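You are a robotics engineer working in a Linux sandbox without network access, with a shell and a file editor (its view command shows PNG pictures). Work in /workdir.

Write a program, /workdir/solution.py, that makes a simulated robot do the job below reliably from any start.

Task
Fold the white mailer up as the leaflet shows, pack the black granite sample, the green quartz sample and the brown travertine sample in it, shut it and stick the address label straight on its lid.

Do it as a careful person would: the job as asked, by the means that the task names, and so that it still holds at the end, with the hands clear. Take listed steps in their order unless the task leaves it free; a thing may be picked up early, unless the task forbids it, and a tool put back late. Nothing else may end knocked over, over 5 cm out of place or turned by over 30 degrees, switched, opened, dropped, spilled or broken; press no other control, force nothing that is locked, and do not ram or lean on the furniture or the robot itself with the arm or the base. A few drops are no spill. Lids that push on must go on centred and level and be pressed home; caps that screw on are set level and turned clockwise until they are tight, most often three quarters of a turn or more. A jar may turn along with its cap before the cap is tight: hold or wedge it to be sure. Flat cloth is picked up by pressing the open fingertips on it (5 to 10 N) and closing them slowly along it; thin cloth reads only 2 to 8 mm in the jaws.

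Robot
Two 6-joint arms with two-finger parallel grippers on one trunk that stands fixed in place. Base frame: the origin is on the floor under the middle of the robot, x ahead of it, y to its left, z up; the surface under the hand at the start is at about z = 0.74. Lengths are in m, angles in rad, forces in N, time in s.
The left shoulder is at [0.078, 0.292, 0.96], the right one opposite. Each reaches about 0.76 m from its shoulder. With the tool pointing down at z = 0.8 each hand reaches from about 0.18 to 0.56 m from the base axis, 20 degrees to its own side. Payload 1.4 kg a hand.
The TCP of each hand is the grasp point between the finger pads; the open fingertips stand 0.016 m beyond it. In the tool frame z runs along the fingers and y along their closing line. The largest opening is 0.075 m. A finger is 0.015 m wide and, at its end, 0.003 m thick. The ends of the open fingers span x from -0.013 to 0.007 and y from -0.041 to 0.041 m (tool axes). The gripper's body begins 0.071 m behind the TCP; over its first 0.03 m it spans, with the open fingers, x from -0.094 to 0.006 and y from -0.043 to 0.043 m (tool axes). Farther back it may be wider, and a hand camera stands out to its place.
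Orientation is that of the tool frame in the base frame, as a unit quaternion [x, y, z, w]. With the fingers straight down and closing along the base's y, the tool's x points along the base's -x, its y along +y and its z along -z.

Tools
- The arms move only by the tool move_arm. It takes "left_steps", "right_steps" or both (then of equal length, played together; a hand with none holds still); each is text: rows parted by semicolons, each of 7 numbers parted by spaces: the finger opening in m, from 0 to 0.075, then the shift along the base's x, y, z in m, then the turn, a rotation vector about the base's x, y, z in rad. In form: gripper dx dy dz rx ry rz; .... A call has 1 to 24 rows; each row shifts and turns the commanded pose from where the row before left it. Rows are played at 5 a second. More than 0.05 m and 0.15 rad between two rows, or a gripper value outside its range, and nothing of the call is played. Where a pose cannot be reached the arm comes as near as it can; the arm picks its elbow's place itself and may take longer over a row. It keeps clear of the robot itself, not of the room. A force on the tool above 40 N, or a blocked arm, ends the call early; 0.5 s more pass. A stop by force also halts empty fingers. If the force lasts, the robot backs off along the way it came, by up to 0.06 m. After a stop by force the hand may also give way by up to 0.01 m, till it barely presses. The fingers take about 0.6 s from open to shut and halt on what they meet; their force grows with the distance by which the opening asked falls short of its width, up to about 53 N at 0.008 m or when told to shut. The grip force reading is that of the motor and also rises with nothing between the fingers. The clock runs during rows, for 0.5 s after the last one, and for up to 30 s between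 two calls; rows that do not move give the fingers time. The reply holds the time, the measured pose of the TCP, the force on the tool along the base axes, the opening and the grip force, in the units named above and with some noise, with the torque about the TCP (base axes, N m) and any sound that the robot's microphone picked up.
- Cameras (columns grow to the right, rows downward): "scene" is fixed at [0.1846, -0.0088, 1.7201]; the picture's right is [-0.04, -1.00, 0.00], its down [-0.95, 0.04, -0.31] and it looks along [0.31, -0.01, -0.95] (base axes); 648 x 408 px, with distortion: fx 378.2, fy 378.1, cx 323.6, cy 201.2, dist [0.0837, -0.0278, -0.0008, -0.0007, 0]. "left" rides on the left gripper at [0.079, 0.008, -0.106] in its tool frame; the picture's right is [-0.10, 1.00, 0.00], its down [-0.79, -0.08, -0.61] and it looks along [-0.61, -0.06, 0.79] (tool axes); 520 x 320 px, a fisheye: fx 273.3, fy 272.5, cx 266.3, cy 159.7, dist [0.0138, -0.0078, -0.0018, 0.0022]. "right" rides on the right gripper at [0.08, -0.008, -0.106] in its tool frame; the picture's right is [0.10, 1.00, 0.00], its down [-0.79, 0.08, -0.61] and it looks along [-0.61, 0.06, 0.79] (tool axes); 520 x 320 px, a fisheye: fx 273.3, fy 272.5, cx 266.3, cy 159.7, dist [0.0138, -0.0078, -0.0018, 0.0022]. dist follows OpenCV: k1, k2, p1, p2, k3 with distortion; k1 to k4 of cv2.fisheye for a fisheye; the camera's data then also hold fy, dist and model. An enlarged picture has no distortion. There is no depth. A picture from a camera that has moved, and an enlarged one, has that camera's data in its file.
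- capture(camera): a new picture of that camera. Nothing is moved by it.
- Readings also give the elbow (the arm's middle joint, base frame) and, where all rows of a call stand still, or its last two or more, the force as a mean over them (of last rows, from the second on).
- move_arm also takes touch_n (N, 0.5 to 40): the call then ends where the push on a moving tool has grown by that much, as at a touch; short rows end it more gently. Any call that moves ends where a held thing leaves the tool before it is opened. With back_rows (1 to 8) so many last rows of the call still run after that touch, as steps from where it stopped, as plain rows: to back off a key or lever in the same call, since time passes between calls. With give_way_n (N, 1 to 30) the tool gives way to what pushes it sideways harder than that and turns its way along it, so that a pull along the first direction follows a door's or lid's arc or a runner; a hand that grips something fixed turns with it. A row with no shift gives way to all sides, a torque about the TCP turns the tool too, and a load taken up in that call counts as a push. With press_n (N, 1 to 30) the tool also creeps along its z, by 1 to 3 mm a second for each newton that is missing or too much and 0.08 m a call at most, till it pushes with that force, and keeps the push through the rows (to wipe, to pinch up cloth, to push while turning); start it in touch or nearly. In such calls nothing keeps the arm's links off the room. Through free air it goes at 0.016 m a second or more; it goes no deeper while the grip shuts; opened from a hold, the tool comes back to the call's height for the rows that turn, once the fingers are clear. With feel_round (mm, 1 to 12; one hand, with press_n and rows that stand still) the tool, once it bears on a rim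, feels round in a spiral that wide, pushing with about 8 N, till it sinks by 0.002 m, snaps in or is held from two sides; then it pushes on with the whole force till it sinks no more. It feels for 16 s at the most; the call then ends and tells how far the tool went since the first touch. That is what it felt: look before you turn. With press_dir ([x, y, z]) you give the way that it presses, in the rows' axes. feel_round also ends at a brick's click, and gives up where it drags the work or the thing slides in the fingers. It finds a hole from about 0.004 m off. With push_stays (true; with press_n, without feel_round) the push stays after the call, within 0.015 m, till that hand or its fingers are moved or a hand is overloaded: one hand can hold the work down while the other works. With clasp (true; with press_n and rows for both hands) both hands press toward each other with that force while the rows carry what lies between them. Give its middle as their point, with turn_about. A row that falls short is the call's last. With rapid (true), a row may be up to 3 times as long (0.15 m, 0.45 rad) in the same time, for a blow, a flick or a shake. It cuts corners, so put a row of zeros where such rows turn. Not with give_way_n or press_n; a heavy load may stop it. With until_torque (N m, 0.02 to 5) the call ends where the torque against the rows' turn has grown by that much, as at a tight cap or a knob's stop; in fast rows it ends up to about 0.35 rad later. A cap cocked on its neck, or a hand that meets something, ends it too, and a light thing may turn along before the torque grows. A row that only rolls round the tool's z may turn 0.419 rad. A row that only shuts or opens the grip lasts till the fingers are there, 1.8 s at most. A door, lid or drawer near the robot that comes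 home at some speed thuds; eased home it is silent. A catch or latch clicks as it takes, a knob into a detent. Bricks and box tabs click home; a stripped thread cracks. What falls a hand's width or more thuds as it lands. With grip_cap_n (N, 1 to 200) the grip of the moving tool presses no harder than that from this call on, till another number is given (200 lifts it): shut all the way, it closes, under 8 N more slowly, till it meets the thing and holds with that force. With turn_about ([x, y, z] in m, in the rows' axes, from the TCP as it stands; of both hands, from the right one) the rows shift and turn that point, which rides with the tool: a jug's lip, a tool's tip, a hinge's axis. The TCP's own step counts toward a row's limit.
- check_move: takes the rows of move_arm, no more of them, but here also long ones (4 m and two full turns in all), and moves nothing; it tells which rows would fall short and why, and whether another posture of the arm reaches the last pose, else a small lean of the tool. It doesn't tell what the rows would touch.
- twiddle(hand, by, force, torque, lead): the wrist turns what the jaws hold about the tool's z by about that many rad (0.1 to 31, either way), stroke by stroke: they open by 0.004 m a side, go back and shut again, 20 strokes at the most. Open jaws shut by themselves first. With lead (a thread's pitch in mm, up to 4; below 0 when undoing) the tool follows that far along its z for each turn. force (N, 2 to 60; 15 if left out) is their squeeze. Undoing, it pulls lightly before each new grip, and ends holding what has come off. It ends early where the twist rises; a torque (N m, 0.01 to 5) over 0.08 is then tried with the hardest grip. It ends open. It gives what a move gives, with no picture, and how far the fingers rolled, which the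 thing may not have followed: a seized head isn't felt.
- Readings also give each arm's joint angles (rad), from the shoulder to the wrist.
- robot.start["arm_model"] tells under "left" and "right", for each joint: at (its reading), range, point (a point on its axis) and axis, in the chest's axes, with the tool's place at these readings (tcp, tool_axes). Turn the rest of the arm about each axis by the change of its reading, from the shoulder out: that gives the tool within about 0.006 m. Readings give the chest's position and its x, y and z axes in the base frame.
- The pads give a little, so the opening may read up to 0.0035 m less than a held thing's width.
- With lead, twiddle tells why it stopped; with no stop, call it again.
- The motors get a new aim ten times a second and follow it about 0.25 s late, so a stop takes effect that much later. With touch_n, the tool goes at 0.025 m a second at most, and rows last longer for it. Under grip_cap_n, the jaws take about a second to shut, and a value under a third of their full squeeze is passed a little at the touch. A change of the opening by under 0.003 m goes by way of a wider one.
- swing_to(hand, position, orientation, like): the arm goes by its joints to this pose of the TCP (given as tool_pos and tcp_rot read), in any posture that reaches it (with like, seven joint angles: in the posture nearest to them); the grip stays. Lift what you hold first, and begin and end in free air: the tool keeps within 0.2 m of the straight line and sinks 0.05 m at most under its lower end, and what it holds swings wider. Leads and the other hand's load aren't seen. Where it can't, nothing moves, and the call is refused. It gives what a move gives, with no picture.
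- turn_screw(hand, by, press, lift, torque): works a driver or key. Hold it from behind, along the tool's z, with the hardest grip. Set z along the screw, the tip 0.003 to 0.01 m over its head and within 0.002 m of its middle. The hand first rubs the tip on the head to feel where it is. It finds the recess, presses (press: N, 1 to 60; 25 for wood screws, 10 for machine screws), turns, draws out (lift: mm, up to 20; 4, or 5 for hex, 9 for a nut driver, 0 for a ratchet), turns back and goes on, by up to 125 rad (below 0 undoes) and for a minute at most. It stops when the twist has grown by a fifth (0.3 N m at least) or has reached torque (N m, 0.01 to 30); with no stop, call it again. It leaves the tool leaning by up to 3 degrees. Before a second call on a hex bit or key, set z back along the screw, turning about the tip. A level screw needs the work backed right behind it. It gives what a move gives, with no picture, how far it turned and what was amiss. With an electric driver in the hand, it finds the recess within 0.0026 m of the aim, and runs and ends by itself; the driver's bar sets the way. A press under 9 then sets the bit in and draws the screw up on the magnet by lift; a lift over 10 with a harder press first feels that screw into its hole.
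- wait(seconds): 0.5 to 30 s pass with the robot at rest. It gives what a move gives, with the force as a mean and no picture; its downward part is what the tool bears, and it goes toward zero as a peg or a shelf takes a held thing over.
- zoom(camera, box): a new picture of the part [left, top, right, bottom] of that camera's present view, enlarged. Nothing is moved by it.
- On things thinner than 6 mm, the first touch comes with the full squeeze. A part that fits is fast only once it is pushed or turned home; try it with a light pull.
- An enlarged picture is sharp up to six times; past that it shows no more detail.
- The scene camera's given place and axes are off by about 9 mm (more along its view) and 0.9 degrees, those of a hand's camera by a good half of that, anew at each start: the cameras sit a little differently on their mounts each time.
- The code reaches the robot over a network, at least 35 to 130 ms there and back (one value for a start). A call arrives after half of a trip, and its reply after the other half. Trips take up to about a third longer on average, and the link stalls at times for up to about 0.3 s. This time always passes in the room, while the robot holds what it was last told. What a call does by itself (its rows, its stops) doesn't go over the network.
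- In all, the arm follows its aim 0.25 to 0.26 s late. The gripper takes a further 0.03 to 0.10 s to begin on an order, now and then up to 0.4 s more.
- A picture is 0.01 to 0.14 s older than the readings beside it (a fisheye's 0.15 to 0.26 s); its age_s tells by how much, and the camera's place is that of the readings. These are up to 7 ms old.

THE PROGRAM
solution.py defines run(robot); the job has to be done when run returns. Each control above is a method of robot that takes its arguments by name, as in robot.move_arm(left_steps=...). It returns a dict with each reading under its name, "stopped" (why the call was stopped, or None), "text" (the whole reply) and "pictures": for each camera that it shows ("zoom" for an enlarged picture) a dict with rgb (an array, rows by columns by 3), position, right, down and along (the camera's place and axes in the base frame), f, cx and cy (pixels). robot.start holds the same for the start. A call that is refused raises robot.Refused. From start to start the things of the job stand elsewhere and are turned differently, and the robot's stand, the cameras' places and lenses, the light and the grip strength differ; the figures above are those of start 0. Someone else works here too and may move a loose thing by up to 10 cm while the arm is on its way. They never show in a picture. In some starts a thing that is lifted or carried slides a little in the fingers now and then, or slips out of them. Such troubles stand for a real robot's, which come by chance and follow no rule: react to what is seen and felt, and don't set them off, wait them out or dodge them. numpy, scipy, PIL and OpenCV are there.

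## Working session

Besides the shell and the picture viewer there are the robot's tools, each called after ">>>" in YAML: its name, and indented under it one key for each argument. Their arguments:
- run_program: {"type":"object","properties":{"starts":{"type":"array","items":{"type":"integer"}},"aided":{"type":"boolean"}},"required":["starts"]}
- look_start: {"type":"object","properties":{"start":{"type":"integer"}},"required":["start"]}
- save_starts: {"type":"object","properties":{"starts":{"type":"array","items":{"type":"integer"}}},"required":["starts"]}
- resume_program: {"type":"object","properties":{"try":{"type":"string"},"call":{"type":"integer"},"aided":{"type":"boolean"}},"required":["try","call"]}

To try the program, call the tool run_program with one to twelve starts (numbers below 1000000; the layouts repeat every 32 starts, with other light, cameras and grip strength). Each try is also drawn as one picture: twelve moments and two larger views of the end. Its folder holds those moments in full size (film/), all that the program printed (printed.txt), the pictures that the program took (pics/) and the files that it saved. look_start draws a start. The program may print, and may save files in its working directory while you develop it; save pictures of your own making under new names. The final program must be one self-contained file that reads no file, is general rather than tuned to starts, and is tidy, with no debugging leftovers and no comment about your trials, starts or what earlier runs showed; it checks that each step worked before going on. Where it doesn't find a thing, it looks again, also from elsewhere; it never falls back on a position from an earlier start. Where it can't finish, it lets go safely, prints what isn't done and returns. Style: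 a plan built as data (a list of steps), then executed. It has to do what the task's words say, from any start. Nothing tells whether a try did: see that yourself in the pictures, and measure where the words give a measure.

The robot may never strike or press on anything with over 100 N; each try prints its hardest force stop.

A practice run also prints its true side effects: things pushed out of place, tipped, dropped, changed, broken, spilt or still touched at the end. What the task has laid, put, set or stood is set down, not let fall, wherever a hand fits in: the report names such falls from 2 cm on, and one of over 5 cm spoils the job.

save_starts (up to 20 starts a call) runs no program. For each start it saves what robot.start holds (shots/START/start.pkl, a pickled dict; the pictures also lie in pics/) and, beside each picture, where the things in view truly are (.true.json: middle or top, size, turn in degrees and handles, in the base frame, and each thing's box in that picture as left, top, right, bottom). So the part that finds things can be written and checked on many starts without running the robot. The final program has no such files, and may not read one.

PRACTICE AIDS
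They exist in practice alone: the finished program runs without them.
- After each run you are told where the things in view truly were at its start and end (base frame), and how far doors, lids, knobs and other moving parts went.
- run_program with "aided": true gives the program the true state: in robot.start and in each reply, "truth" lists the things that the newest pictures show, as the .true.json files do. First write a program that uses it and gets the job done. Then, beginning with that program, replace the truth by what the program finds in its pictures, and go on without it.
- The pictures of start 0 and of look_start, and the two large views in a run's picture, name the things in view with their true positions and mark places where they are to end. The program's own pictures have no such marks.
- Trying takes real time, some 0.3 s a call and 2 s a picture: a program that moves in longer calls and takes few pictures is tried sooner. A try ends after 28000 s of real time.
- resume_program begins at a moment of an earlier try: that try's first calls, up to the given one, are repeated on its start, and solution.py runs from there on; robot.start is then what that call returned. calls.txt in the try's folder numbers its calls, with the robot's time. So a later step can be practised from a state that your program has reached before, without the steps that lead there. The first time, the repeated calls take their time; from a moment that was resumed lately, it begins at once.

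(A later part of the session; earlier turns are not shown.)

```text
truly, parts that move: white mailer left front ear turns from 90 (shut) to 0 (open) degrees: -0 at the start, -0 to 161.8 on the way, 89.5 at the end; white mailer left inner wall turns from 90 (shut) to 0 (open) degrees: 0 at the start, 0 to 106.8 on the way, 94.3 at the end; white mailer left wall top turns from 90 (shut) to 0 (open) degrees: 0 at the start, 0 to 98.8 on the way, 85.1 at the end; white mailer left outer wall turns from 90 (shut) to 0 (open) degrees: -0 at the start, -0 to 90.4 on the way, 89.6 at the end; white mailer right front ear turns from 90 (shut) to 0 (open) degrees: -0 at the start, -0 to 140.1 on the way, 89.5 at the end; white mailer front wall turns from 90 (shut) to 0 (open) degrees: -0 at the start, -0.1 to 131.9 on the way, 87.3 at the end; white mailer left back ear turns from 90 (shut) to 0 (open) degrees: 0 at the start, 0 to 153.3 on the way, 89.5 at the end; white mailer right outer wall turns from 90 (shut) to 0 (open) degrees: -0 at the start, -6.8 to 92 on the way, 89.6 at the end

start 100: the program ran to its end; ended at 1098 s after 723 calls; force stops 0; side effects: none; picture: runs/097_start100/film.png
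truly, at the start (base frame, m): white mailer middle [0.436, 0.118, 0.741], turned -158.0 degrees; black granite sample middle [0.342, 0.32, 0.748], turned 144.0 degrees; white mailer inside top [0.437, 0.115, 0.743], turned -158.0 degrees; green quartz sample middle [0.502, 0.363, 0.748], turned 91.0 degrees; brown travertine sample middle [0.637, 0.344, 0.748], turned -83.0 degrees; address label middle [0.455, -0.218, 0.8], turned -103.0 degrees; white mailer right inner wall middle [0.249, 0.042, 0.741], turned to 0.0 degrees (shut 90.0, open 0.0); white mailer right wall top middle [0.286, 0.057, 0.741], turned to 0.0 degrees (shut 90.0, open 0.0); white mailer right outer wall middle [0.324, 0.072, 0.741], turned to -0.0 degrees (shut 90.0, open 0.0); white mailer right back ear middle [0.373, -0.005, 0.741], turned to 0.0 degrees (shut 90.0, open 0.0); white mailer front wall middle [0.401, 0.203, 0.741], turned to 0.0 degrees (shut 90.0, open 0.0); white mailer right front ear middle [0.305, 0.162, 0.741], turned to -0.0 degrees (shut 90.0, open 0.0); white mailer right lid wing middle [0.412, -0.087, 0.741], turned to 0.0 degrees (shut 90.0, open 0.0); white mailer left front ear middle [0.498, 0.241, 0.741], turned to -0.0 degrees (shut 90.0, open 0.0); white mailer back wall middle [0.47, 0.033, 0.741], turned to -0.0 degrees (shut 90.0, open 0.0); white mailer lid middle [0.504, -0.05, 0.741], turned to -0.0 degrees (shut 90.0, open 0.0)
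truly, at the end (base frame, m): white mailer middle [0.436, 0.064, 0.741], turned -90.0 degrees; address label middle [0.431, 0.045, 0.815], turned -89.0 degrees; label feeder middle [0.49, -0.226, 0.77], turned -104.0 degrees; white mailer left wall top middle [0.436, 0.144, 0.817], turned to 85.5 degrees (shut 90.0, open 0.0); white mailer left front ear middle [0.404, 0.144, 0.779], turned to 89.5 degrees (shut 90.0, open 0.0); white mailer left outer wall middle [0.436, 0.147, 0.779], turned to 89.6 degrees (shut 90.0, open 0.0); white mailer left inner wall middle [0.436, 0.14, 0.78], turned to 93.9 degrees (shut 90.0, open 0.0); white mailer left lid wing middle [0.447, 0.136, 0.786], turned to 89.2 degrees (shut 90.0, open 0.0); white mailer left back ear middle [0.47, 0.144, 0.78], turned to 89.4 degrees (shut 90.0, open 0.0); white mailer front wall middle [0.38, 0.064, 0.779], turned to 86.7 degrees (shut 90.0, open 0.0); white mailer tuck flap middle [0.389, 0.064, 0.778], turned to 81.4 degrees (shut 90.0, open 0.0); white mailer lid middle [0.445, 0.064, 0.814], turned to 97.6 degrees (shut 90.0, open 0.0)
truly, parts that move: white mailer right inner wall turns from 90 (shut) to 0 (open) degrees: 0 at the start, 0 to 99.2 on the way, 96.8 at the end; white mailer right wall top turns from 90 (shut) to 0 (open) degrees: 0 at the start, 0 to 98.6 on the way, 82.6 at the end; white mailer right outer wall turns from 90 (shut) to 0 (open) degrees: -0 at the start, -0 to 91.4 on the way, 89.6 at the end; white mailer right back ear turns from 90 (shut) to 0 (open) degrees: 0 at the start, 0 to 137.3 on the way, 89.5 at the end; white mailer front wall turns from 90 (shut) to 0 (open) degrees: 0 at the start, 0 to 133.6 on the way, 86.7 at the end; white mailer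 right front ear turns from 90 (shut) to 0 (open) degrees: -0 at the start, -0 to 139 on the way, 89.5 at the end; white mailer right lid wing turns from 90 (shut) to 0 (open) degrees: 0 at the start, -0.3 to 95.5 on the way, 89.2 at the end; white mailer left front ear turns from 90 (shut) to 0 (open) degrees: -0 at the start, -0 to 161.6 on the way, 89.5 at the end

start 102: the program ran to its end; ended at 784 s after 443 calls; force stops 0; side effects: sample granite is still touched; picture: runs/097_start102/film.png
truly, at the start (base frame, m): white mailer middle [0.32, 0.008, 0.741], turned -87.0 degrees; black granite sample middle [0.232, 0.29, 0.748], turned 50.0 degrees; white mailer inside top [0.324, 0.008, 0.743], turned -87.0 degrees; green quartz sample middle [0.506, 0.253, 0.748], turned -10.0 degrees; brown travertine sample middle [0.363, 0.306, 0.748], turned 4.0 degrees; address label middle [0.436, -0.209, 0.8], turned -68.0 degrees; white mailer front wall middle [0.229, 0.003, 0.741], turned to -0.0 degrees (shut 90.0, open 0.0); white mailer right front ear middle [0.236, -0.101, 0.741], turned to -0.0 degrees (shut 90.0, open 0.0); white mailer right outer wall middle [0.327, -0.113, 0.741], turned to -0.0 degrees (shut 90.0, open 0.0); white mailer right wall top middle [0.329, -0.154, 0.741], turned to 0.0 degrees (shut 90.0, open 0.0); white mailer left front ear middle [0.225, 0.107, 0.741], turned to -0.0 degrees (shut 90.0, open 0.0); white mailer back wall middle [0.412, 0.013, 0.741], turned to -0.0 degrees (shut 90.0, open 0.0); white mailer left inner wall middle [0.309, 0.21, 0.741], turned to 0.0 degrees (shut 90.0, open 0.0); white mailer right back ear middle [0.416, -0.091, 0.741], turned to 0.0 degrees (shut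 90.0, open 0.0); white mailer left wall top middle [0.311, 0.169, 0.741], turned to 0.0 degrees (shut 90.0, open 0.0); white mailer left outer wall middle [0.314, 0.129, 0.741], turned to -0.0 degrees (shut 90.0, open 0.0)
truly, at the end (base frame, m): white mailer middle [0.369, 0.204, 0.741], turned -85.0 degrees; black granite sample middle [0.556, -0.293, 0.818], turned -91.0 degrees; white mailer inside top [0.373, 0.205, 0.743], turned -85.0 degrees; green quartz sample middle [0.594, 0.293, 0.748], turned -90.0 degrees; brown travertine sample middle [0.643, -0.24, 0.748], turned -85.0 degrees; address label middle [0.436, -0.209, 0.8], turned -68.0 degrees; label feeder middle [0.469, -0.195, 0.77], turned -68.0 degrees; white mailer left lid wing middle [0.422, 0.309, 0.868], turned to 1.1 degrees (shut 90.0, open 0.0); white mailer left wall top middle [0.362, 0.284, 0.817], turned to 88.0 degrees (shut 90.0, open 0.0); white mailer left front ear middle [0.329, 0.282, 0.78], turned to 89.4 degrees (shut 90.0, open 0.0); white mailer left outer wall middle [0.362, 0.288, 0.779], turned to 89.6 degrees (shut 90.0, open 0.0); white mailer left inner wall middle [0.362, 0.281, 0.78], turned to 91.5 degrees (shut 90.0, open 0.0); white mailer left back ear middle [0.394, 0.287, 0.779], turned to 89.5 degrees (shut 90.0, open 0.0); white mailer tuck flap middle [0.436, 0.21, 0.955], turned to 1.0 degrees (shut 90.0, open 0.0); white mailer lid middle [0.431, 0.209, 0.869], turned to 0.2 degrees (shut 90.0, open 0.0); white mailer front wall middle [0.311, 0.2, 0.778], turned to 84.8 degrees (shut 90.0, open 0.0)
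truly, parts that move: white mailer front wall turns from 90 (shut) to 0 (open) degrees: -0 at the start, -0 to 132.1 on the way, 84.8 at the end; white mailer right front ear turns from 90 (shut) to 0 (open) degrees: -0 at the start, -0.7 to 139.8 on the way, 89.4 at the end; white mailer right outer wall turns from 90 (shut) to 0 (open) degrees: -0 at the start, -6.7 to 91.5 on the way, 89.6 at the end; white mailer right wall top turns from 90 (shut) to 0 (open) degrees: 0 at the start, -11.2 to 98.3 on the way, 84.5 at the end; white mailer left front ear turns from 90 (shut) to 0 (open) degrees: -0 at the start, -0 to 157.9 on the way, 89.4 at the end; white mailer back wall turns from 90 (shut) to 0 (open) degrees: -0 at the start, -2.1 to 127.2 on the way, 86.1 at the end; white mailer left inner wall turns from 90 (shut) to 0 (open) degrees: 0 at the start, 0 to 111.2 on the way, 91.5 at the end; white mailer right back ear turns from 90 (shut) to 0 (open) degrees: 0 at the start, -1.4 to 135.4 on the way, 89.5 at the end

start 103: the program ran to its end; ended at 954 s after 573 calls; force stops 0; side effects: none; picture: runs/097_start103/film.png
truly, at the start (base frame, m): white mailer middle [0.386, 0.014, 0.741], turned -75.0 degrees; black granite sample middle [0.289, 0.298, 0.748], turned 142.0 degrees; white mailer inside top [0.39, 0.015, 0.743], turned -75.0 degrees; green quartz sample middle [0.442, 0.315, 0.748], turned 10.0 degrees; brown travertine sample middle [0.559, 0.231, 0.748], turned -129.0 degrees; address label middle [0.54, -0.224, 0.8], turned -108.0 degrees; white mailer left inner wall middle [0.336, 0.21, 0.741], turned to 0.0 degrees (shut 90.0, open 0.0); white mailer right front ear middle [0.325, -0.109,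 0.741], turned to -0.0 degrees (shut 90.0, open 0.0); white mailer left wall top middle [0.346, 0.171, 0.741], turned to 0.0 degrees (shut 90.0, open 0.0); white mailer left outer wall middle [0.356, 0.132, 0.741], turned to -0.0 degrees (shut 90.0, open 0.0); white mailer front wall middle [0.298, -0.008, 0.741], turned to -0.0 degrees (shut 90.0, open 0.0); white mailer right outer wall middle [0.417, -0.103, 0.741], turned to -0.0 degrees (shut 90.0, open 0.0); white mailer right wall top middle [0.427, -0.142, 0.741], turned to 0.0 degrees (shut 90.0, open 0.0); white mailer left front ear middle [0.273, 0.093, 0.741], turned to -0.0 degrees (shut 90.0, open 0.0); white mailer left back ear middle [0.447, 0.138, 0.741], turned to 0.0 degrees (shut 90.0, open 0.0); white mailer right inner wall middle [0.437, -0.181, 0.741], turned to 0.0 degrees (shut 90.0, open 0.0)
truly, at the end (base frame, m): white mailer middle [0.444, -0.062, 0.741], turned -94.0 degrees; address label middle [0.54, -0.224, 0.8], turned -108.0 degrees; white mailer lid middle [0.452, -0.063, 0.814], turned to 97.2 degrees (shut 90.0, open 0.0); white mailer left wall top middle [0.45, 0.018, 0.817], turned to 87.8 degrees (shut 90.0, open 0.0); white mailer tuck flap middle [0.397, -0.059, 0.778], turned to 81.9 degrees (shut 90.0, open 0.0); white mailer front wall middle [0.387, -0.058, 0.779], turned to 85.4 degrees (shut 90.0, open 0.0); white mailer left lid wing middle [0.459, 0.009, 0.786], turned to 89.2 degrees (shut 90.0, open 0.0); white mailer left inner wall middle [0.45, 0.014, 0.78], turned to 91.7 degrees (shut 90.0, open 0.0); white mailer left front ear middle [0.417, 0.02, 0.779], turned to 89.4 degrees (shut 90.0, open 0.0); white mailer left outer wall middle [0.45, 0.021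, 0.779], turned to 89.6 degrees (shut 90.0, open 0.0); white mailer right wall top middle [0.439, -0.142, 0.817], turned to 89.4 degrees (shut 90.0, open 0.0); white mailer back wall middle [0.501, -0.066, 0.779], turned to 85.3 degrees (shut 90.0, open 0.0); white mailer right lid wing middle [0.449, -0.135, 0.786], turned to 89.2 degrees (shut 90.0, open 0.0); white mailer right inner wall middle [0.439, -0.138, 0.78], turned to 90.1 degrees (shut 90.0, open 0.0); white mailer right front ear middle [0.406, -0.14, 0.779], turned to 89.4 degrees (shut 90.0, open 0.0); white mailer right outer wall middle [0.439, -0.146, 0.779], turned to 89.6 degrees (shut 90.0, open 0.0)
truly, parts that move: white mailer left inner wall turns from 90 (shut) to 0 (open) degrees: 0 at the start, -11.8 to 109.5 on the way, 91.7 at the end; white mailer right front ear turns from 90 (shut) to 0 (open) degrees: -0 at the start, -0 to 125.4 on the way, 89.4 at the end; white mailer left wall top turns from 90 (shut) to 0 (open) degrees: 0 at the start, -11.3 to 97.4 on the way, 87.8 at the end; white mailer left outer wall turns from 90 (shut) to 0 (open) degrees: -0 at the start, -6.7 to 90.3 on the way, 89.6 at the end; white mailer front wall turns from 90 (shut) to 0 (open) degrees: -0 at the start, -0.1 to 132.4 on the way, 85.4 at the end; white mailer right outer wall turns from 90 (shut) to 0 (open) degrees: -0 at the start, -0.2 to 92.4 on the way, 89.6 at the end; white mailer right wall top turns from 90 (shut) to 0 (open) degrees: 0 at the start, -0.1 to 98.4 on the way, 89.4 at the end; white mailer left front ear turns from 90 (shut) to 0 (open) degrees: -0 at the start, -0 to 155.4 on the way, 89.4 at the end

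start 104: the program ran to its end; ended at 1079 s after 652 calls; force stops 0; side effects: none; picture: runs/097_start104/film.png
truly, at the start (base frame, m): white mailer middle [0.353, -0.057, 0.741], turned -74.0 degrees; black granite sample middle [0.306, 0.256, 0.748], turned -122.0 degrees; white mailer inside top [0.357, -0.056, 0.743], turned -74.0 degrees; green quartz sample middle [0.606, 0.2, 0.748], turned 105.0 degrees; brown travertine sample middle [0.462, 0.225, 0.748], turned -50.0 degrees; address label middle [0.495, -0.293, 0.8], turned -95.0 degrees; white mailer left inner wall middle [0.299, 0.137, 0.741], turned to 0.0 degrees (shut 90.0, open 0.0); white mailer left wall top middle [0.309, 0.099, 0.741], turned to 0.0 degrees (shut 90.0, open 0.0); white mailer left back ear middle [0.412, 0.067, 0.741], turned to 0.0 degrees (shut 90.0, open 0.0); white mailer left outer wall middle [0.32, 0.059, 0.741], turned to -0.0 degrees (shut 90.0, open 0.0); white mailer left lid wing middle [0.5, 0.088, 0.741], turned to 0.0 degrees (shut 90.0, open 0.0); white mailer left front ear middle [0.238, 0.019, 0.741], turned to -0.0 degrees (shut 90.0, open 0.0); white mailer back wall middle [0.441, -0.033, 0.741], turned to -0.0 degrees (shut 90.0, open 0.0); white mailer lid middle [0.528, -0.008, 0.741], turned to -0.0 degrees (shut 90.0, open 0.0); white mailer right inner wall middle [0.407, -0.252, 0.741], turned to 0.0 degrees (shut 90.0, open 0.0); white mailer front wall middle [0.265, -0.082, 0.741], turned to -0.0 degrees (shut 90.0, open 0.0)
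truly, at the end (base frame, m): white mailer middle [0.443, 0.066, 0.741], turned -82.0 degrees; address label middle [0.443, 0.045, 0.815], turned -82.0 degrees; label feeder middle [0.53, -0.296, 0.77], turned -94.0 degrees; white mailer left wall top middle [0.431, 0.145, 0.817], turned to 85.6 degrees (shut 90.0, open 0.0); white mailer left front ear middle [0.398, 0.141, 0.78], turned to 89.4 degrees (shut 90.0, open 0.0); white mailer left outer wall middle [0.431, 0.149, 0.779], turned to 89.6 degrees (shut 90.0, open 0.0); white mailer left inner wall middle [0.432, 0.142, 0.78], turned to 93.9 degrees (shut 90.0, open 0.0); white mailer left lid wing middle [0.442, 0.139, 0.786], turned to 89.1 degrees (shut 90.0, open 0.0); white mailer left back ear middle [0.464, 0.15, 0.78], turned to 89.4 degrees (shut 90.0, open 0.0); white mailer front wall middle [0.386, 0.058, 0.778], turned to 84.6 degrees (shut 90.0, open 0.0); white mailer lid middle [0.451, 0.067, 0.814], turned to 97.6 degrees (shut 90.0, open 0.0); white mailer tuck flap middle [0.396, 0.059, 0.778], turned to 81.4 degrees (shut 90.0, open 0.0)
truly, parts that move: white mailer left inner wall turns from 90 (shut) to 0 (open) degrees: 0 at the start, -12.6 to 111 on the way, 93.9 at the end; white mailer left wall top turns from 90 (shut) to 0 (open) degrees: 0 at the start, -11.4 to 95.8 on the way, 85.6 at the end; white mailer left back ear turns from 90 (shut) to 0 (open) degrees: 0 at the start, -1.5 to 150.4 on the way, 89.4 at the end; white mailer left outer wall turns from 90 (shut) to 0 (open) degrees: -0 at the start, -6.7 to 90.5 on the way, 89.6 at the end; white mailer left lid wing turns from 90 (shut) to 0 (open) degrees: 0 at the start, 0 to 89.2 on the way, 89.1 at the end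; white mailer left front ear turns from 90 (shut) to 0 (open) degrees: -0 at the start, -0 to 157.7 on the way, 89.4 at the end; white mailer back wall turns from 90 (shut) to 0 (open) degrees: -0 at the start, -0.7 to 127 on the way, 84.9 at the end; white mailer lid turns from 90 (shut) to 0 (open) degrees: -0 at the start, -0.2 to 97.6 on the way, 97.6 at the end

start 105: the program ran to its end; ended at 581 s after 365 calls; force stops 0; side effects: sample box on the floor; picture: runs/097_start105/film.png
truly, at the start (base frame, m): white mailer middle [0.41, 0.033, 0.741], turned -120.0 degrees; black granite sample middle [0.316, 0.275, 0.748], turned 27.0 degrees; white mailer inside top [0.414, 0.031, 0.743], turned -120.0 degrees; green quartz sample middle [0.37, 0.367, 0.748], turned 173.0 degrees; brown travertine sample middle [0.517, 0.366, 0.748], turned 66.0 degrees; address label middle [0.597, -0.224, 0.8], turned -107.0 degrees; white mailer right front ear middle [0.28, -0.013, 0.741], turned to -0.0 degrees (shut 90.0, open 0.0); white mailer right outer wall middle [0.35, -0.073, 0.741], turned to -0.0 degrees (shut 90.0, open 0.0); white mailer right wall top middle [0.33, -0.108, 0.741], turned to 0.0 degrees (shut 90.0, open 0.0); white mailer right inner wall middle [0.31, -0.143, 0.741], turned to 0.0 degrees (shut 90.0, open 0.0); white mailer front wall middle [0.331, 0.078, 0.741], turned to -0.0 degrees (shut 90.0, open 0.0); white mailer left front ear middle [0.383, 0.168, 0.741], turned to -0.0 degrees (shut 90.0, open 0.0); white mailer right back ear middle [0.437, -0.102, 0.741], turned to 0.0 degrees (shut 90.0, open 0.0); white mailer left inner wall middle [0.51, 0.208, 0.741], turned to 0.0 degrees (shut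 90.0, open 0.0); white mailer left wall top middle [0.49, 0.173, 0.741], turned to 0.0 degrees (shut 90.0, open 0.0); white mailer back wall middle [0.49, -0.013, 0.741], turned to -0.0 degrees (shut 90.0, open 0.0)
truly, at the end (base frame, m): white mailer middle [0.083, -0.304, 0.055], turned 14.0 degrees; black granite sample middle [0.63, 0.25, 0.748], turned 87.0 degrees; white mailer inside top [0.083, -0.305, 0.059], turned 14.0 degrees; green quartz sample middle [0.593, 0.334, 0.748], turned 94.0 degrees; brown travertine sample middle [0.517, 0.366, 0.748], turned 66.0 degrees; address label middle [0.597, -0.224, 0.8], turned -107.0 degrees; label feeder middle [0.631, -0.234, 0.77], turned -107.0 degrees
truly, parts that move: white mailer right front ear turns from 90 (shut) to 0 (open) degrees: -0 at the start, -0 to 135.1 on the way, 89.2 at the end; white mailer right outer wall turns from 90 (shut) to 0 (open) degrees: -0 at the start, -6.7 to 90.4 on the way, 88.4 at the end; white mailer right wall top turns from 90 (shut) to 0 (open) degrees: 0 at the start, -11.4 to 57.9 on the way, 38.9 at the end; white mailer right inner wall turns from 90 (shut) to 0 (open) degrees: 0 at the start, -12 to 123.9 on the way, 105.2 at the end; white mailer front wall turns from 90 (shut) to 0 (open) degrees: -0 at the start, -0.1 to 132.9 on the way, 82 at the end; white mailer left front ear turns from 90 (shut) to 0 (open) degrees: -0 at the start, -0 to 138.5 on the way, 79.6 at the end; white mailer right back ear turns from 90 (shut) to 0 (open) degrees: 0 at the start, -1.5 to 135.1 on the way, 89.1 at the end; white mailer left inner wall turns from 90 (shut) to 0 (open) degrees: 0 at the start, 0 to 1.3 on the way, 0.8 at the end

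start 107: the program ran to its end; ended at 1219 s after 772 calls; force stops 0; side effects: none; picture: runs/097_start107/film.png
truly, at the start (base frame, m): white mailer middle [0.435, -0.011, 0.741], turned -107.0 degrees; black granite sample middle [0.443, 0.299, 0.748], turned 85.0 degrees; white mailer inside top [0.439, -0.013, 0.743], turned -107.0 degrees; green quartz sample middle [0.372, 0.223, 0.748], turned -61.0 degrees; brown travertine sample middle [0.627, 0.273, 0.748], turned -52.0 degrees; address label middle [0.496, -0.266, 0.8], turned -105.0 degrees; white mailer right front ear middle [0.318, -0.084, 0.741], turned to -0.0 degrees (shut 90.0, open 0.0); white mailer right outer wall middle [0.399, -0.127, 0.741], turned to -0.0 degrees (shut 90.0, open 0.0); white mailer front wall middle [0.348, 0.015, 0.741], turned to 0.0 degrees (shut 90.0, open 0.0); white mailer right wall top middle [0.387, -0.166, 0.741], turned to 0.0 degrees (shut 90.0, open 0.0); white mailer right inner wall middle [0.375, -0.204, 0.741], turned to 0.0 degrees (shut 90.0, open 0.0); white mailer right back ear middle [0.49, -0.137, 0.741], turned to 0.0 degrees (shut 90.0, open 0.0); white mailer left front ear middle [0.379, 0.115, 0.741], turned to -0.0 degrees (shut 90.0, open 0.0); white mailer back wall middle [0.522, -0.038, 0.741], turned to -0.0 degrees (shut 90.0, open 0.0); white mailer left outer wall middle [0.47, 0.104, 0.741], turned to -0.0 degrees (shut 90.0, open 0.0); white mailer left inner wall middle [0.494, 0.182, 0.741], turned to 0.0 degrees (shut 90.0, open 0.0)
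truly, at the end (base frame, m): white mailer middle [0.435, 0.073, 0.741], turned -90.0 degrees; address label middle [0.433, 0.053, 0.816], turned -89.0 degrees; label feeder middle [0.531, -0.276, 0.77], turned -105.0 degrees; white mailer left wall top middle [0.436, 0.153, 0.816], turned to 93.0 degrees (shut 90.0, open 0.0); white mailer left front ear middle [0.403, 0.153, 0.779], turned to 89.5 degrees (shut 90.0, open 0.0); white mailer left outer wall middle [0.436, 0.156, 0.779], turned to 89.6 degrees (shut 90.0, open 0.0); white mailer left inner wall middle [0.436, 0.149, 0.779], turned to 86.5 degrees (shut 90.0, open 0.0); white mailer left lid wing middle [0.443, 0.145, 0.786], turned to 89.2 degrees (shut 90.0, open 0.0); white mailer left back ear middle [0.467, 0.153, 0.779], turned to 89.5 degrees (shut 90.0, open 0.0); white mailer front wall middle [0.379, 0.073, 0.779], turned to 85.7 degrees (shut 90.0, open 0.0); white mailer tuck flap middle [0.386, 0.073, 0.778], turned to 84.3 degrees (shut 90.0, open 0.0); white mailer lid middle [0.44, 0.073, 0.814], turned to 94.9 degrees (shut 90.0, open 0.0)
truly, parts that move: white mailer right front ear turns from 90 (shut) to 0 (open) degrees: -0 at the start, -0 to 139.3 on the way, 89.5 at the end; white mailer right outer wall turns from 90 (shut) to 0 (open) degrees: -0 at the start, -0.1 to 92.1 on the way, 89.6 at the end; white mailer front wall turns from 90 (shut) to 0 (open) degrees: 0 at the start, 0 to 133.2 on the way, 85.7 at the end; white mailer right wall top turns from 90 (shut) to 0 (open) degrees: 0 at the start, 0 to 98.4 on the way, 85.2 at the end; white mailer right inner wall turns from 90 (shut) to 0 (open) degrees: 0 at the start, 0 to 99.4 on the way, 94.2 at the end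; white mailer right back ear turns from 90 (shut) to 0 (open) degrees: 0 at the start, 0 to 136.5 on the way, 89.5 at the end; white mailer left front ear turns from 90 (shut) to 0 (open) degrees: -0 at the start, -0 to 162.8 on the way, 89.5 at the end; white mailer back wall turns from 90 (shut) to 0 (open) degrees: -0 at the start, -0.7 to 126.3 on the way, 87.6 at the end

start 108: the program ran to its end; ended at 977 s after 597 calls; force stops 0; side effects: none; picture: runs/097_start108/film.png
truly, at the start (base frame, m): white mailer middle [0.388, -0.075, 0.741], turned -77.0 degrees; black granite sample middle [0.343, 0.238, 0.748], turned 100.0 degrees; white mailer inside top [0.392, -0.074, 0.743], turned -77.0 degrees; green quartz sample middle [0.49, 0.259, 0.748], turned -29.0 degrees; brown travertine sample middle [0.6, 0.2, 0.748], turned 55.0 degrees; address label middle [0.62, -0.329, 0.8], turned -96.0 degrees; white mailer right front ear middle [0.323, -0.197, 0.741], turned to -0.0 degrees (shut 90.0, open 0.0); white mailer right outer wall middle [0.415, -0.193, 0.741], turned to -0.0 degrees (shut 90.0, open 0.0); white mailer right wall top middle [0.424, -0.233, 0.741], turned to 0.0 degrees (shut 90.0, open 0.0); white mailer front wall middle [0.299, -0.096, 0.741], turned to -0.0 degrees (shut 90.0, open 0.0); white mailer right inner wall middle [0.433, -0.272, 0.741], turned to 0.0 degrees (shut 90.0, open 0.0); white mailer right back ear middle [0.499, -0.156, 0.741], turned to 0.0 degrees (shut 90.0, open 0.0); white mailer back wall middle [0.477, -0.055, 0.741], turned to -0.0 degrees (shut 90.0, open 0.0); white mailer left front ear middle [0.277, 0.006, 0.741], turned to -0.0 degrees (shut 90.0, open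 0.0); white mailer left outer wall middle [0.361, 0.043, 0.741], turned to -0.0 degrees (shut 90.0, open 0.0); white mailer right lid wing middle [0.586, -0.132, 0.741], turned to 0.0 degrees (shut 90.0, open 0.0)
truly, at the end (base frame, m): white mailer middle [0.439, -0.061, 0.741], turned -92.0 degrees; address label middle [0.446, -0.082, 0.816], turned -92.0 degrees; white mailer right wall top middle [0.436, -0.142, 0.817], turned to 89.5 degrees (shut 90.0, open 0.0); white mailer right front ear middle [0.403, -0.14, 0.779], turned to 89.4 degrees (shut 90.0, open 0.0); white mailer right outer wall middle [0.436, -0.145, 0.779], turned to 89.6 degrees (shut 90.0, open 0.0); white mailer right inner wall middle [0.436, -0.138, 0.78], turned to 89.9 degrees (shut 90.0, open 0.0); white mailer right lid wing middle [0.445, -0.134, 0.786], turned to 89.2 degrees (shut 90.0, open 0.0); white mailer right back ear middle [0.469, -0.143, 0.779], turned to 89.4 degrees (shut 90.0, open 0.0); label feeder middle [0.656, -0.332, 0.77], turned -96.0 degrees; white mailer front wall middle [0.382, -0.059, 0.779], turned to 85.2 degrees (shut 90.0, open 0.0); white mailer tuck flap middle [0.391, -0.06, 0.778], turned to 82.4 degrees (shut 90.0, open 0.0); white mailer lid middle [0.446, -0.062, 0.814], turned to 96.7 degrees (shut 90.0, open 0.0)
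truly, parts that move: white mailer right front ear turns from 90 (shut) to 0 (open) degrees: -0 at the start, -0 to 138.5 on the way, 89.4 at the end; white mailer right outer wall turns from 90 (shut) to 0 (open) degrees: -0 at the start, -0 to 92.3 on the way, 89.6 at the end; white mailer right wall top turns from 90 (shut) to 0 (open) degrees: 0 at the start, 0 to 98.3 on the way, 89.5 at the end; white mailer front wall turns from 90 (shut) to 0 (open) degrees: -0 at the start, -0 to 132.2 on the way, 85.2 at the end; white mailer right inner wall turns from 90 (shut) to 0 (open) degrees: 0 at the start, 0 to 109.7 on the way, 89.9 at the end; white mailer right back ear turns from 90 (shut) to 0 (open) degrees: 0 at the start, 0 to 140.6 on the way, 89.4 at the end; white mailer back wall turns from 90 (shut) to 0 (open) degrees: -0 at the start, -0.7 to 126.8 on the way, 85.8 at the end; white mailer left front ear turns from 90 (shut) to 0 (open) degrees: -0 at the start, -0 to 159.7 on the way, 89.4 at the end

start 109: the program ran to its end; ended at 1163 s after 751 calls; force stops 0; side effects: none; picture: runs/097_start109/film.png
truly, at the start (base frame, m): white mailer middle [0.384, 0.168, 0.741], turned -117.0 degrees; black granite sample middle [0.264, 0.34, 0.748], turned 53.0 degrees; white mailer inside top [0.388, 0.166, 0.743], turned -117.0 degrees; green quartz sample middle [0.357, 0.4, 0.748], turned -67.0 degrees; brown travertine sample middle [0.597, 0.297, 0.748], turned -46.0 degrees; address label middle [0.504, -0.147, 0.8], turned -120.0 degrees; white mailer right wall top middle [0.31, 0.024, 0.741], turned to 0.0 degrees (shut 90.0, open 0.0); white mailer right inner wall middle [0.291, -0.012, 0.741], turned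 to 0.0 degrees (shut 90.0, open 0.0); white mailer right outer wall middle [0.329, 0.06, 0.741], turned to -0.0 degrees (shut 90.0, open 0.0); white mailer right front ear middle [0.256, 0.117, 0.741], turned to -0.0 degrees (shut 90.0, open 0.0); white mailer right back ear middle [0.416, 0.034, 0.741], turned to 0.0 degrees (shut 90.0, open 0.0); white mailer left front ear middle [0.352, 0.301, 0.741], turned to -0.0 degrees (shut 90.0, open 0.0); white mailer front wall middle [0.303, 0.21, 0.741], turned to -0.0 degrees (shut 90.0, open 0.0); white mailer back wall middle [0.466, 0.126, 0.741], turned to -0.0 degrees (shut 90.0, open 0.0); white mailer left outer wall middle [0.44, 0.275, 0.741], turned to -0.0 degrees (shut 90.0, open 0.0); white mailer right lid wing middle [0.499, -0.004, 0.741], turned to 0.0 degrees (shut 90.0, open 0.0)
truly, at the end (base frame, m): white mailer middle [0.436, 0.072, 0.741], turned -92.0 degrees; address label middle [0.431, 0.052, 0.815], turned -92.0 degrees; white mailer left wall top middle [0.439, 0.152, 0.817], turned to 80.1 degrees (shut 90.0, open 0.0); white mailer left front ear middle [0.405, 0.153, 0.78], turned to 89.5 degrees (shut 90.0, open 0.0); white mailer left outer wall middle [0.439, 0.155, 0.779], turned to 89.7 degrees (shut 90.0, open 0.0); white mailer left inner wall middle [0.439, 0.148, 0.781], turned to 99.2 degrees (shut 90.0, open 0.0); white mailer left lid wing middle [0.447, 0.144, 0.786], turned to 89.2 degrees (shut 90.0, open 0.0); white mailer left back ear middle [0.471, 0.15, 0.779], turned to 89.5 degrees (shut 90.0, open 0.0); label feeder middle [0.534, -0.166, 0.77], turned -120.0 degrees; white mailer front wall middle [0.377, 0.074, 0.778], turned to 83.5 degrees (shut 90.0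, open 0.0); white mailer tuck flap middle [0.387, 0.074, 0.778], turned to 82.5 degrees (shut 90.0, open 0.0); white mailer lid middle [0.442, 0.071, 0.814], turned to 96.6 degrees (shut 90.0, open 0.0)
truly, parts that move: white mailer right wall top turns from 90 (shut) to 0 (open) degrees: 0 at the start, -11.2 to 97.7 on the way, 82.8 at the end; white mailer right inner wall turns from 90 (shut) to 0 (open) degrees: 0 at the start, -11.7 to 111.1 on the way, 96.7 at the end; white mailer right outer wall turns from 90 (shut) to 0 (open) degrees: -0 at the start, -6.7 to 90.5 on the way, 89.6 at the end; white mailer right front ear turns from 90 (shut) to 0 (open) degrees: -0 at the start, -0 to 137.2 on the way, 89.4 at the end; white mailer right back ear turns from 90 (shut) to 0 (open) degrees: 0 at the start, -1.5 to 135.8 on the way, 89.5 at the end; white mailer left front ear turns from 90 (shut) to 0 (open) degrees: -0 at the start, -0 to 154.5 on the way, 89.5 at the end; white mailer front wall turns from 90 (shut) to 0 (open) degrees: -0 at the start, -0 to 131.4 on the way, 83.5 at the end; white mailer back wall turns from 90 (shut) to 0 (open) degrees: -0 at the start, -0.7 to 127.2 on the way, 85.9 at the end

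start 110: the program ran to its end; ended at 680 s after 394 calls; force stops 2, the hardest at 42 N; side effects: sample box right side is still touched; sample box right inner is still touched; sample box left inner is still touched; sample box right roll is still touched; picture: runs/097_start110/film.png
truly, at the start (base frame, m): white mailer middle [0.465, -0.046, 0.741], turned -112.0 degrees; black granite sample middle [0.375, 0.166, 0.748], turned 99.0 degrees; white mailer inside top [0.469, -0.047, 0.743], turned -112.0 degrees; green quartz sample middle [0.505, 0.262, 0.748], turned -99.0 degrees; brown travertine sample middle [0.616, 0.197, 0.748], turned -110.0 degrees; address label middle [0.617, -0.303, 0.8], turned -103.0 degrees; white mailer right front ear middle [0.342, -0.108, 0.741], turned to -0.0 degrees (shut 90.0, open 0.0); white mailer right outer wall middle [0.419, -0.158, 0.741], turned to -0.0 degrees (shut 90.0, open 0.0); white mailer right wall top middle [0.403, -0.196, 0.741], turned to 0.0 degrees (shut 90.0, open 0.0); white mailer right inner wall middle [0.388, -0.233, 0.741], turned to 0.0 degrees (shut 90.0, open 0.0); white mailer front wall middle [0.381, -0.011, 0.741], turned to -0.0 degrees (shut 90.0, open 0.0); white mailer right back ear middle [0.509, -0.176, 0.741], turned to 0.0 degrees (shut 90.0, open 0.0); white mailer back wall middle [0.55, -0.081, 0.741], turned to -0.0 degrees (shut 90.0, open 0.0); white mailer left front ear middle [0.421, 0.085, 0.741], turned to -0.0 degrees (shut 90.0, open 0.0); white mailer left outer wall middle [0.511, 0.066, 0.741], turned to -0.0 degrees (shut 90.0, open 0.0); white mailer right lid wing middle [0.594, -0.207, 0.741], turned to 0.0 degrees (shut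 90.0, open 0.0)
truly, at the end (base frame, m): white mailer middle [0.385, -0.049, 0.741], turned -86.0 degrees; black granite sample middle [0.65, 0.26, 0.748], turned 87.0 degrees; white mailer inside top [0.389, -0.048, 0.743], turned -86.0 degrees; green quartz sample middle [0.505, 0.262, 0.748], turned -99.0 degrees; brown travertine sample middle [0.616, 0.197, 0.748], turned -110.0 degrees; address label middle [0.617, -0.303, 0.8], turned -103.0 degrees; white mailer right outer wall middle [0.39, -0.132, 0.779], turned to 89.9 degrees (shut 90.0, open 0.0); white mailer right inner wall middle [0.39, -0.125, 0.779], turned to 89.7 degrees (shut 90.0, open 0.0); white mailer right front ear middle [0.357, -0.131, 0.779], turned to 89.5 degrees (shut 90.0, open 0.0); white mailer right back ear middle [0.422, -0.126, 0.779], turned to 89.5 degrees (shut 90.0, open 0.0); white mailer left inner wall middle [0.378, 0.057, 0.807], turned to 28.9 degrees (shut 90.0, open 0.0); white mailer right wall top middle [0.39, -0.128, 0.816], turned to 90.8 degrees (shut 90.0, open 0.0); white mailer left front ear middle [0.347, 0.033, 0.779], turned to 79.4 degrees (shut 90.0, open 0.0); white mailer left back ear middle [0.412, 0.037, 0.779], turned to 80.5 degrees (shut 90.0, open 0.0); white mailer left outer wall middle [0.378, 0.065, 0.764], turned to 36.8 degrees (shut 90.0, open 0.0); white mailer left wall top middle [0.376, 0.092, 0.789], turned to 90.0 degrees (shut 90.0, open 0.0)
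truly, parts that move: white mailer right front ear turns from 90 (shut) to 0 (open) degrees: -0 at the start, -1.8 to 135.3 on the way, 89.5 at the end; white mailer right outer wall turns from 90 (shut) to 0 (open) degrees: -0 at the start, -6.6 to 90.8 on the way, 89.9 at the end; white mailer right wall top turns from 90 (shut) to 0 (open) degrees: 0 at the start, -10.9 to 98.3 on the way, 90.8 at the end; white mailer right inner wall turns from 90 (shut) to 0 (open) degrees: 0 at the start, -11.5 to 111 on the way, 89.7 at the end; white mailer front wall turns from 90 (shut) to 0 (open) degrees: -0 at the start, -0 to 132.2 on the way, 85.6 at the end; white mailer right back ear turns from 90 (shut) to 0 (open) degrees: 0 at the start, -1.5 to 144.2 on the way, 89.5 at the end; white mailer back wall turns from 90 (shut) to 0 (open) degrees: -0 at the start, -0.7 to 127.4 on the way, 86.1 at the end; white mailer left front ear turns from 90 (shut) to 0 (open) degrees: -0 at the start, -0 to 156.8 on the way, 79.4 at the end
```

```bash
cd /workdir; for s in 96 97 99 100 102 103 104 105 107 108 109 110; do echo "## $s"; grep -h "TROUBLE\|FAILED\|label turn\|\] label [0-9]\|DONE" runs/097_start$s/log.txt | cut -c1-230; done
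```

```text
## 96
[6 7s] label 1.82 1.00 (662 -269 -121) err(29 -10 0)
[55 75s] label 1.86 1.00 (640 -265 -121) err(7 -6 0)
[413 710s] look  0.28 FAILED (417 -53 -91) front=84 back=86 lid=4 flap=31 LO=90 LT=80 LI=100 LBE=89 LFE=90 LW=98 RO=90 RT=90 RI=90 RBE=89 RFE=89 RW=89 | err (5 -18 2) front:-3? lid:+36? flap:+5? LT:+8 LI:-8 LW:-8 1.8s
[413 710s] TROUBLE the mailer is not in sight start_wings:79 look:54 require:11
[429 734s] look r 0.37 FAILED (421 -57 -94) front=84 back=86 lid=21 flap=29 LO=90 LT=80 LI=100 LBE=89 LFE=89 LW=81 RO=90 RT=90 RI=90 RBE=89 RFE=89 RW=80 | err (2 -6 0) front:-4 LT:+8 LI:-8? 2.6s
[429 734s] TROUBLE the mailer is not in sight start_wings:68 approach:61 look:54 require:11
[446 751s] look l 0.37 FAILED (421 -57 -94) front=84 back=86 lid=21 flap=29 LO=90 LT=80 LI=100 LBE=89 LFE=89 LW=81 RO=90 RT=90 RI=90 RBE=89 RFE=89 RW=80 | err (8 -7 -0) front:-2 back:-2? LT:+8 LI:-8 2.5s
[446 751s] TROUBLE the mailer is not in sight start_wings:68 approach:61 look:54 require:11
## 97
[6 4s] label 1.43 1.00 (584 -358 -110) err(3 1 -1)
[56 79s] label 1.65 1.00 (579 -355 -109) err(-2 4 -0)
[344 604s] TROUBLE stopped in row 3 (left hand): the held thing left the tool; the commanded pose is now the measured one pack_stone:184 pick_stone:71 go:251 move:63 move:226
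[398 682s] TROUBLE the left hand has missed the brown travertine sample pack_stone:183 park_stone:117 pick_stone:69 grip:295
[403 689s] TROUBLE the brown travertine sample cannot be gripped pack_stone:184 pick_stone:48 require:11
[406 689s] TROUBLE the brown travertine sample cannot be gripped pack_stone:184 pick_stone:48 require:11
## 99
[6 7s] label 1.85 1.00 (575 -328 -77) err(-6 15 -0)
[57 77s] label 1.86 1.00 (576 -340 -77) err(-5 3 -0)
[511 865s] label 1.53 1.00 (574 -341 -76) err(-7 2 1)
[513 871s] label 1.46 1.00 (575 -340 -77) err(-6 3 -0)
[526 889s] label turn -0.5 true 0.1 tilt 27 at (1 7 1)
[588 971s] label turn 0.5 true 0.7 tilt 2 at (0 4 1)
[588 971s] DONE
## 100
[6 6s] label 1.82 1.00 (447 -220 -103) err(-8 -2 0)
[56 74s] label 1.86 1.00 (452 -212 -103) err(-3 6 0)
[637 991s] look  0.37 FAILED (436 64 -90) front=87 back=85 lid=97 flap=82 LO=90 LT=86 LI=94 LBE=90 LFE=90 LW=89 RO=90 RT=82 RI=97 RBE=89 RFE=90 RW=89 | err (-7 3 0) flap:+6 RT:+6? RI:-5? 1.8s
[637 991s] TROUBLE the mailer is not in sight take_label:167 look:54 require:11
[646 991s] label 1.82 1.00 (449 -212 -103) err(-6 6 0)
[649 1004s] label 1.83 1.00 (449 -212 -103) err(-6 6 0)
[661 1018s] label turn -0.5 true -0.6 tilt 27 at (5 7 2)
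[723 1097s] label turn 1.0 true 0.9 tilt 2 at (4 2 -1)
[723 1097s] DONE
## 102
[6 7s] label 1.84 1.00 (438 -185 -67) err(2 24 1)
[57 80s] label 1.86 1.00 (440 -207 -68) err(4 2 0)
[85 138s] TROUBLE a finger comes down on the brown travertine sample clear_stones:160 park_stone:117 pick_stone:67
[93 147s] label 1.84 1.00 (440 -207 -68) err(4 2 0)
[395 724s] TROUBLE the right hand has missed the black granite sample pack_stone:184 pick_stone:69 grip:295
[424 760s] TROUBLE the right hand cannot take a pose pack_stone:186 approach:60 travel:42 travel:264
[442 784s] TROUBLE the right hand cannot take a pose pack_stone:186 approach:60 travel:42 travel:264
## 103
[6 6s] label 1.78 1.00 (522 -231 -108) err(-18 -7 0)
[58 83s] label 1.80 1.00 (535 -225 -108) err(-5 -1 0)
[440 750s] look r 0.37 FAILED (431 -71 -90) front=86 back=87 LO=90 LT=88 LI=92 LBE=90 LFE=90 RO=90 RT=90 RI=90 RBE=90 RFE=89 | err (-6 -1 -0)  2.4s
[440 750s] TROUBLE the mailer is not in sight place_box:32 move_box:22 look:54 require:11
[520 868s] look r 0.22 FAILED (443 -62 -94) front=86 back=85 lid=46 flap=64 LO=90 LT=88 LI=92 LBE=89 LFE=89 LW=88 RO=90 RT=90 RI=90 RBE=89 RFE=89 RW=88 | err (-7 -4 -2) back:+3 lid:-5 5.8s
[520 868s] TROUBLE the mailer is not in sight fold_flap:113 check_bend:70 look:54 require:11
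[572 948s] look l 0.24 FAILED (444 -62 -94) front=85 back=85 lid=97 flap=82 LO=90 LT=88 LI=92 LBE=89 LFE=89 LW=89 RO=90 RT=89 RI=90 RBE=89 RFE=89 RW=89 | err (-4 -3 -0) back:+2 lid:-5 flap:+6 LW:-5 5.6s
[572 948s] TROUBLE the mailer is not in sight press_lid:149 check_bend:70 look:54 require:11
## 104
[6 4s] label 1.81 1.00 (499 -290 -95) err(4 3 0)
[56 79s] label 1.86 1.00 (485 -297 -95) err(-10 -4 0)
[572 967s] label 1.36 1.00 (483 -296 -95) err(-12 -3 0)
[575 978s] label 1.35 1.00 (483 -296 -95) err(-12 -3 0)
[589 996s] label turn -1.5 true -0.9 tilt 27 at (1 8 1)
[652 1078s] label turn -0.5 true 0.3 tilt 3 at (-1 6 -1)
[652 1078s] DONE
## 105
[6 6s] label 1.84 1.00 (600 -233 -107) err(3 -9 0)
[56 71s] label 1.90 1.00 (597 -225 -107) err(0 -1 0)
[340 550s] TROUBLE the right side has not clicked home lock_side:361
[351 562s] look  0.38 FAILED (199 -380 -80) front=82 back=78 flap=2 LO=5 LBE=83 LFE=80 RO=88 RT=39 RI=105 RBE=89 RFE=89 | err (188 459 -3) front:+3 back:+5 LI:-5? LBE:+8 LFE:+11 RT:+31 2.3s
[359 572s] TROUBLE the right hand cannot take a pose lock_side:343 approach:60 travel:42 travel:264
[364 580s] TROUBLE the right hand cannot take a pose lock_side:343 approach:60 travel:42 travel:264
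## 107
[6 6s] label 1.83 1.00 (492 -282 -106) err(-4 -16 -1)
[56 77s] label 1.85 1.00 (492 -267 -105) err(-4 -1 -0)
[276 422s] TROUBLE the left front ear has not stayed in fold_ear:216 require:11
[514 837s] TROUBLE a finger comes down on the green quartz sample pack_stone:184 pick_stone:67
[695 1111s] label 1.21 1.00 (489 -266 -105) err(-7 -0 -0)
[698 1120s] label 1.17 1.00 (489 -266 -105) err(-7 -0 -0)
[711 1136s] label turn -1.0 true -0.7 tilt 27 at (1 7 1)
[772 1218s] label turn 1.0 true 1.2 tilt 3 at (-1 4 0)
[772 1218s] DONE
## 108
[6 4s] label 1.85 1.00 (619 -320 -96) err(-1 9 -0)
[56 73s] label 1.87 1.00 (618 -323 -96) err(-2 6 -0)
[350 609s] TROUBLE the left hand has missed the green quartz sample pack_stone:184 pick_stone:69 grip:295
[523 871s] label 1.32 1.00 (616 -324 -96) err(-4 5 -0)
[525 878s] label 1.30 1.00 (616 -324 -96) err(-4 5 -0)
[538 895s] label turn -1.5 true -1.4 tilt 27 at (7 7 -0)
[597 977s] label turn 0.0 true -0.1 tilt 2 at (4 3 0)
[597 977s] DONE
## 109
[6 6s] label 1.87 1.00 (492 -162 -122) err(-12 -15 -2)
[56 78s] label 1.83 1.00 (498 -151 -121) err(-6 -4 -1)
[78 119s] TROUBLE the left hand has missed the black granite sample clear_stones:160 park_stone:117 pick_stone:69 grip:295
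[85 123s] label 1.84 1.00 (498 -151 -121) err(-6 -4 -1)
[507 820s] TROUBLE the left hand has no free way pack_stone:186 approach:60 travel:42 travel:267 route:152
[671 1052s] label 1.81 1.00 (495 -151 -121) err(-9 -4 -1)
[674 1064s] label 1.83 1.00 (495 -151 -121) err(-9 -4 -1)
[688 1080s] label turn -0.5 true 0.6 tilt 27 at (-2 6 1)
[751 1162s] label turn 0.0 true 0.7 tilt 2 at (-2 3 -1)
[751 1162s] DONE
## 110
[6 5s] label 1.90 1.00 (627 -308 -102) err(10 -5 1)
[58 79s] label 1.91 1.00 (607 -306 -103) err(-10 -3 0)
[66 95s] TROUBLE the left hand has missed the black granite sample clear_stones:160 park_stone:117 pick_stone:69 grip:295
[73 100s] label 1.91 1.00 (607 -306 -103) err(-10 -3 0)
[342 596s] TROUBLE the left hand has missed the side lock_side:350 grip:295
[369 641s] TROUBLE stopped in row 4 (left hand): the force on the tool passed its limit at 40 N (the readings are from after the  lock_side:345 roll_side:336 go:251 move:63 move:226
[393 680s] TROUBLE stopped in row 3 (left hand): the force on the tool passed its limit at 42 N (the readings are from after the  lock_side:345 roll_side:336 go:251 move:63 move:226
```

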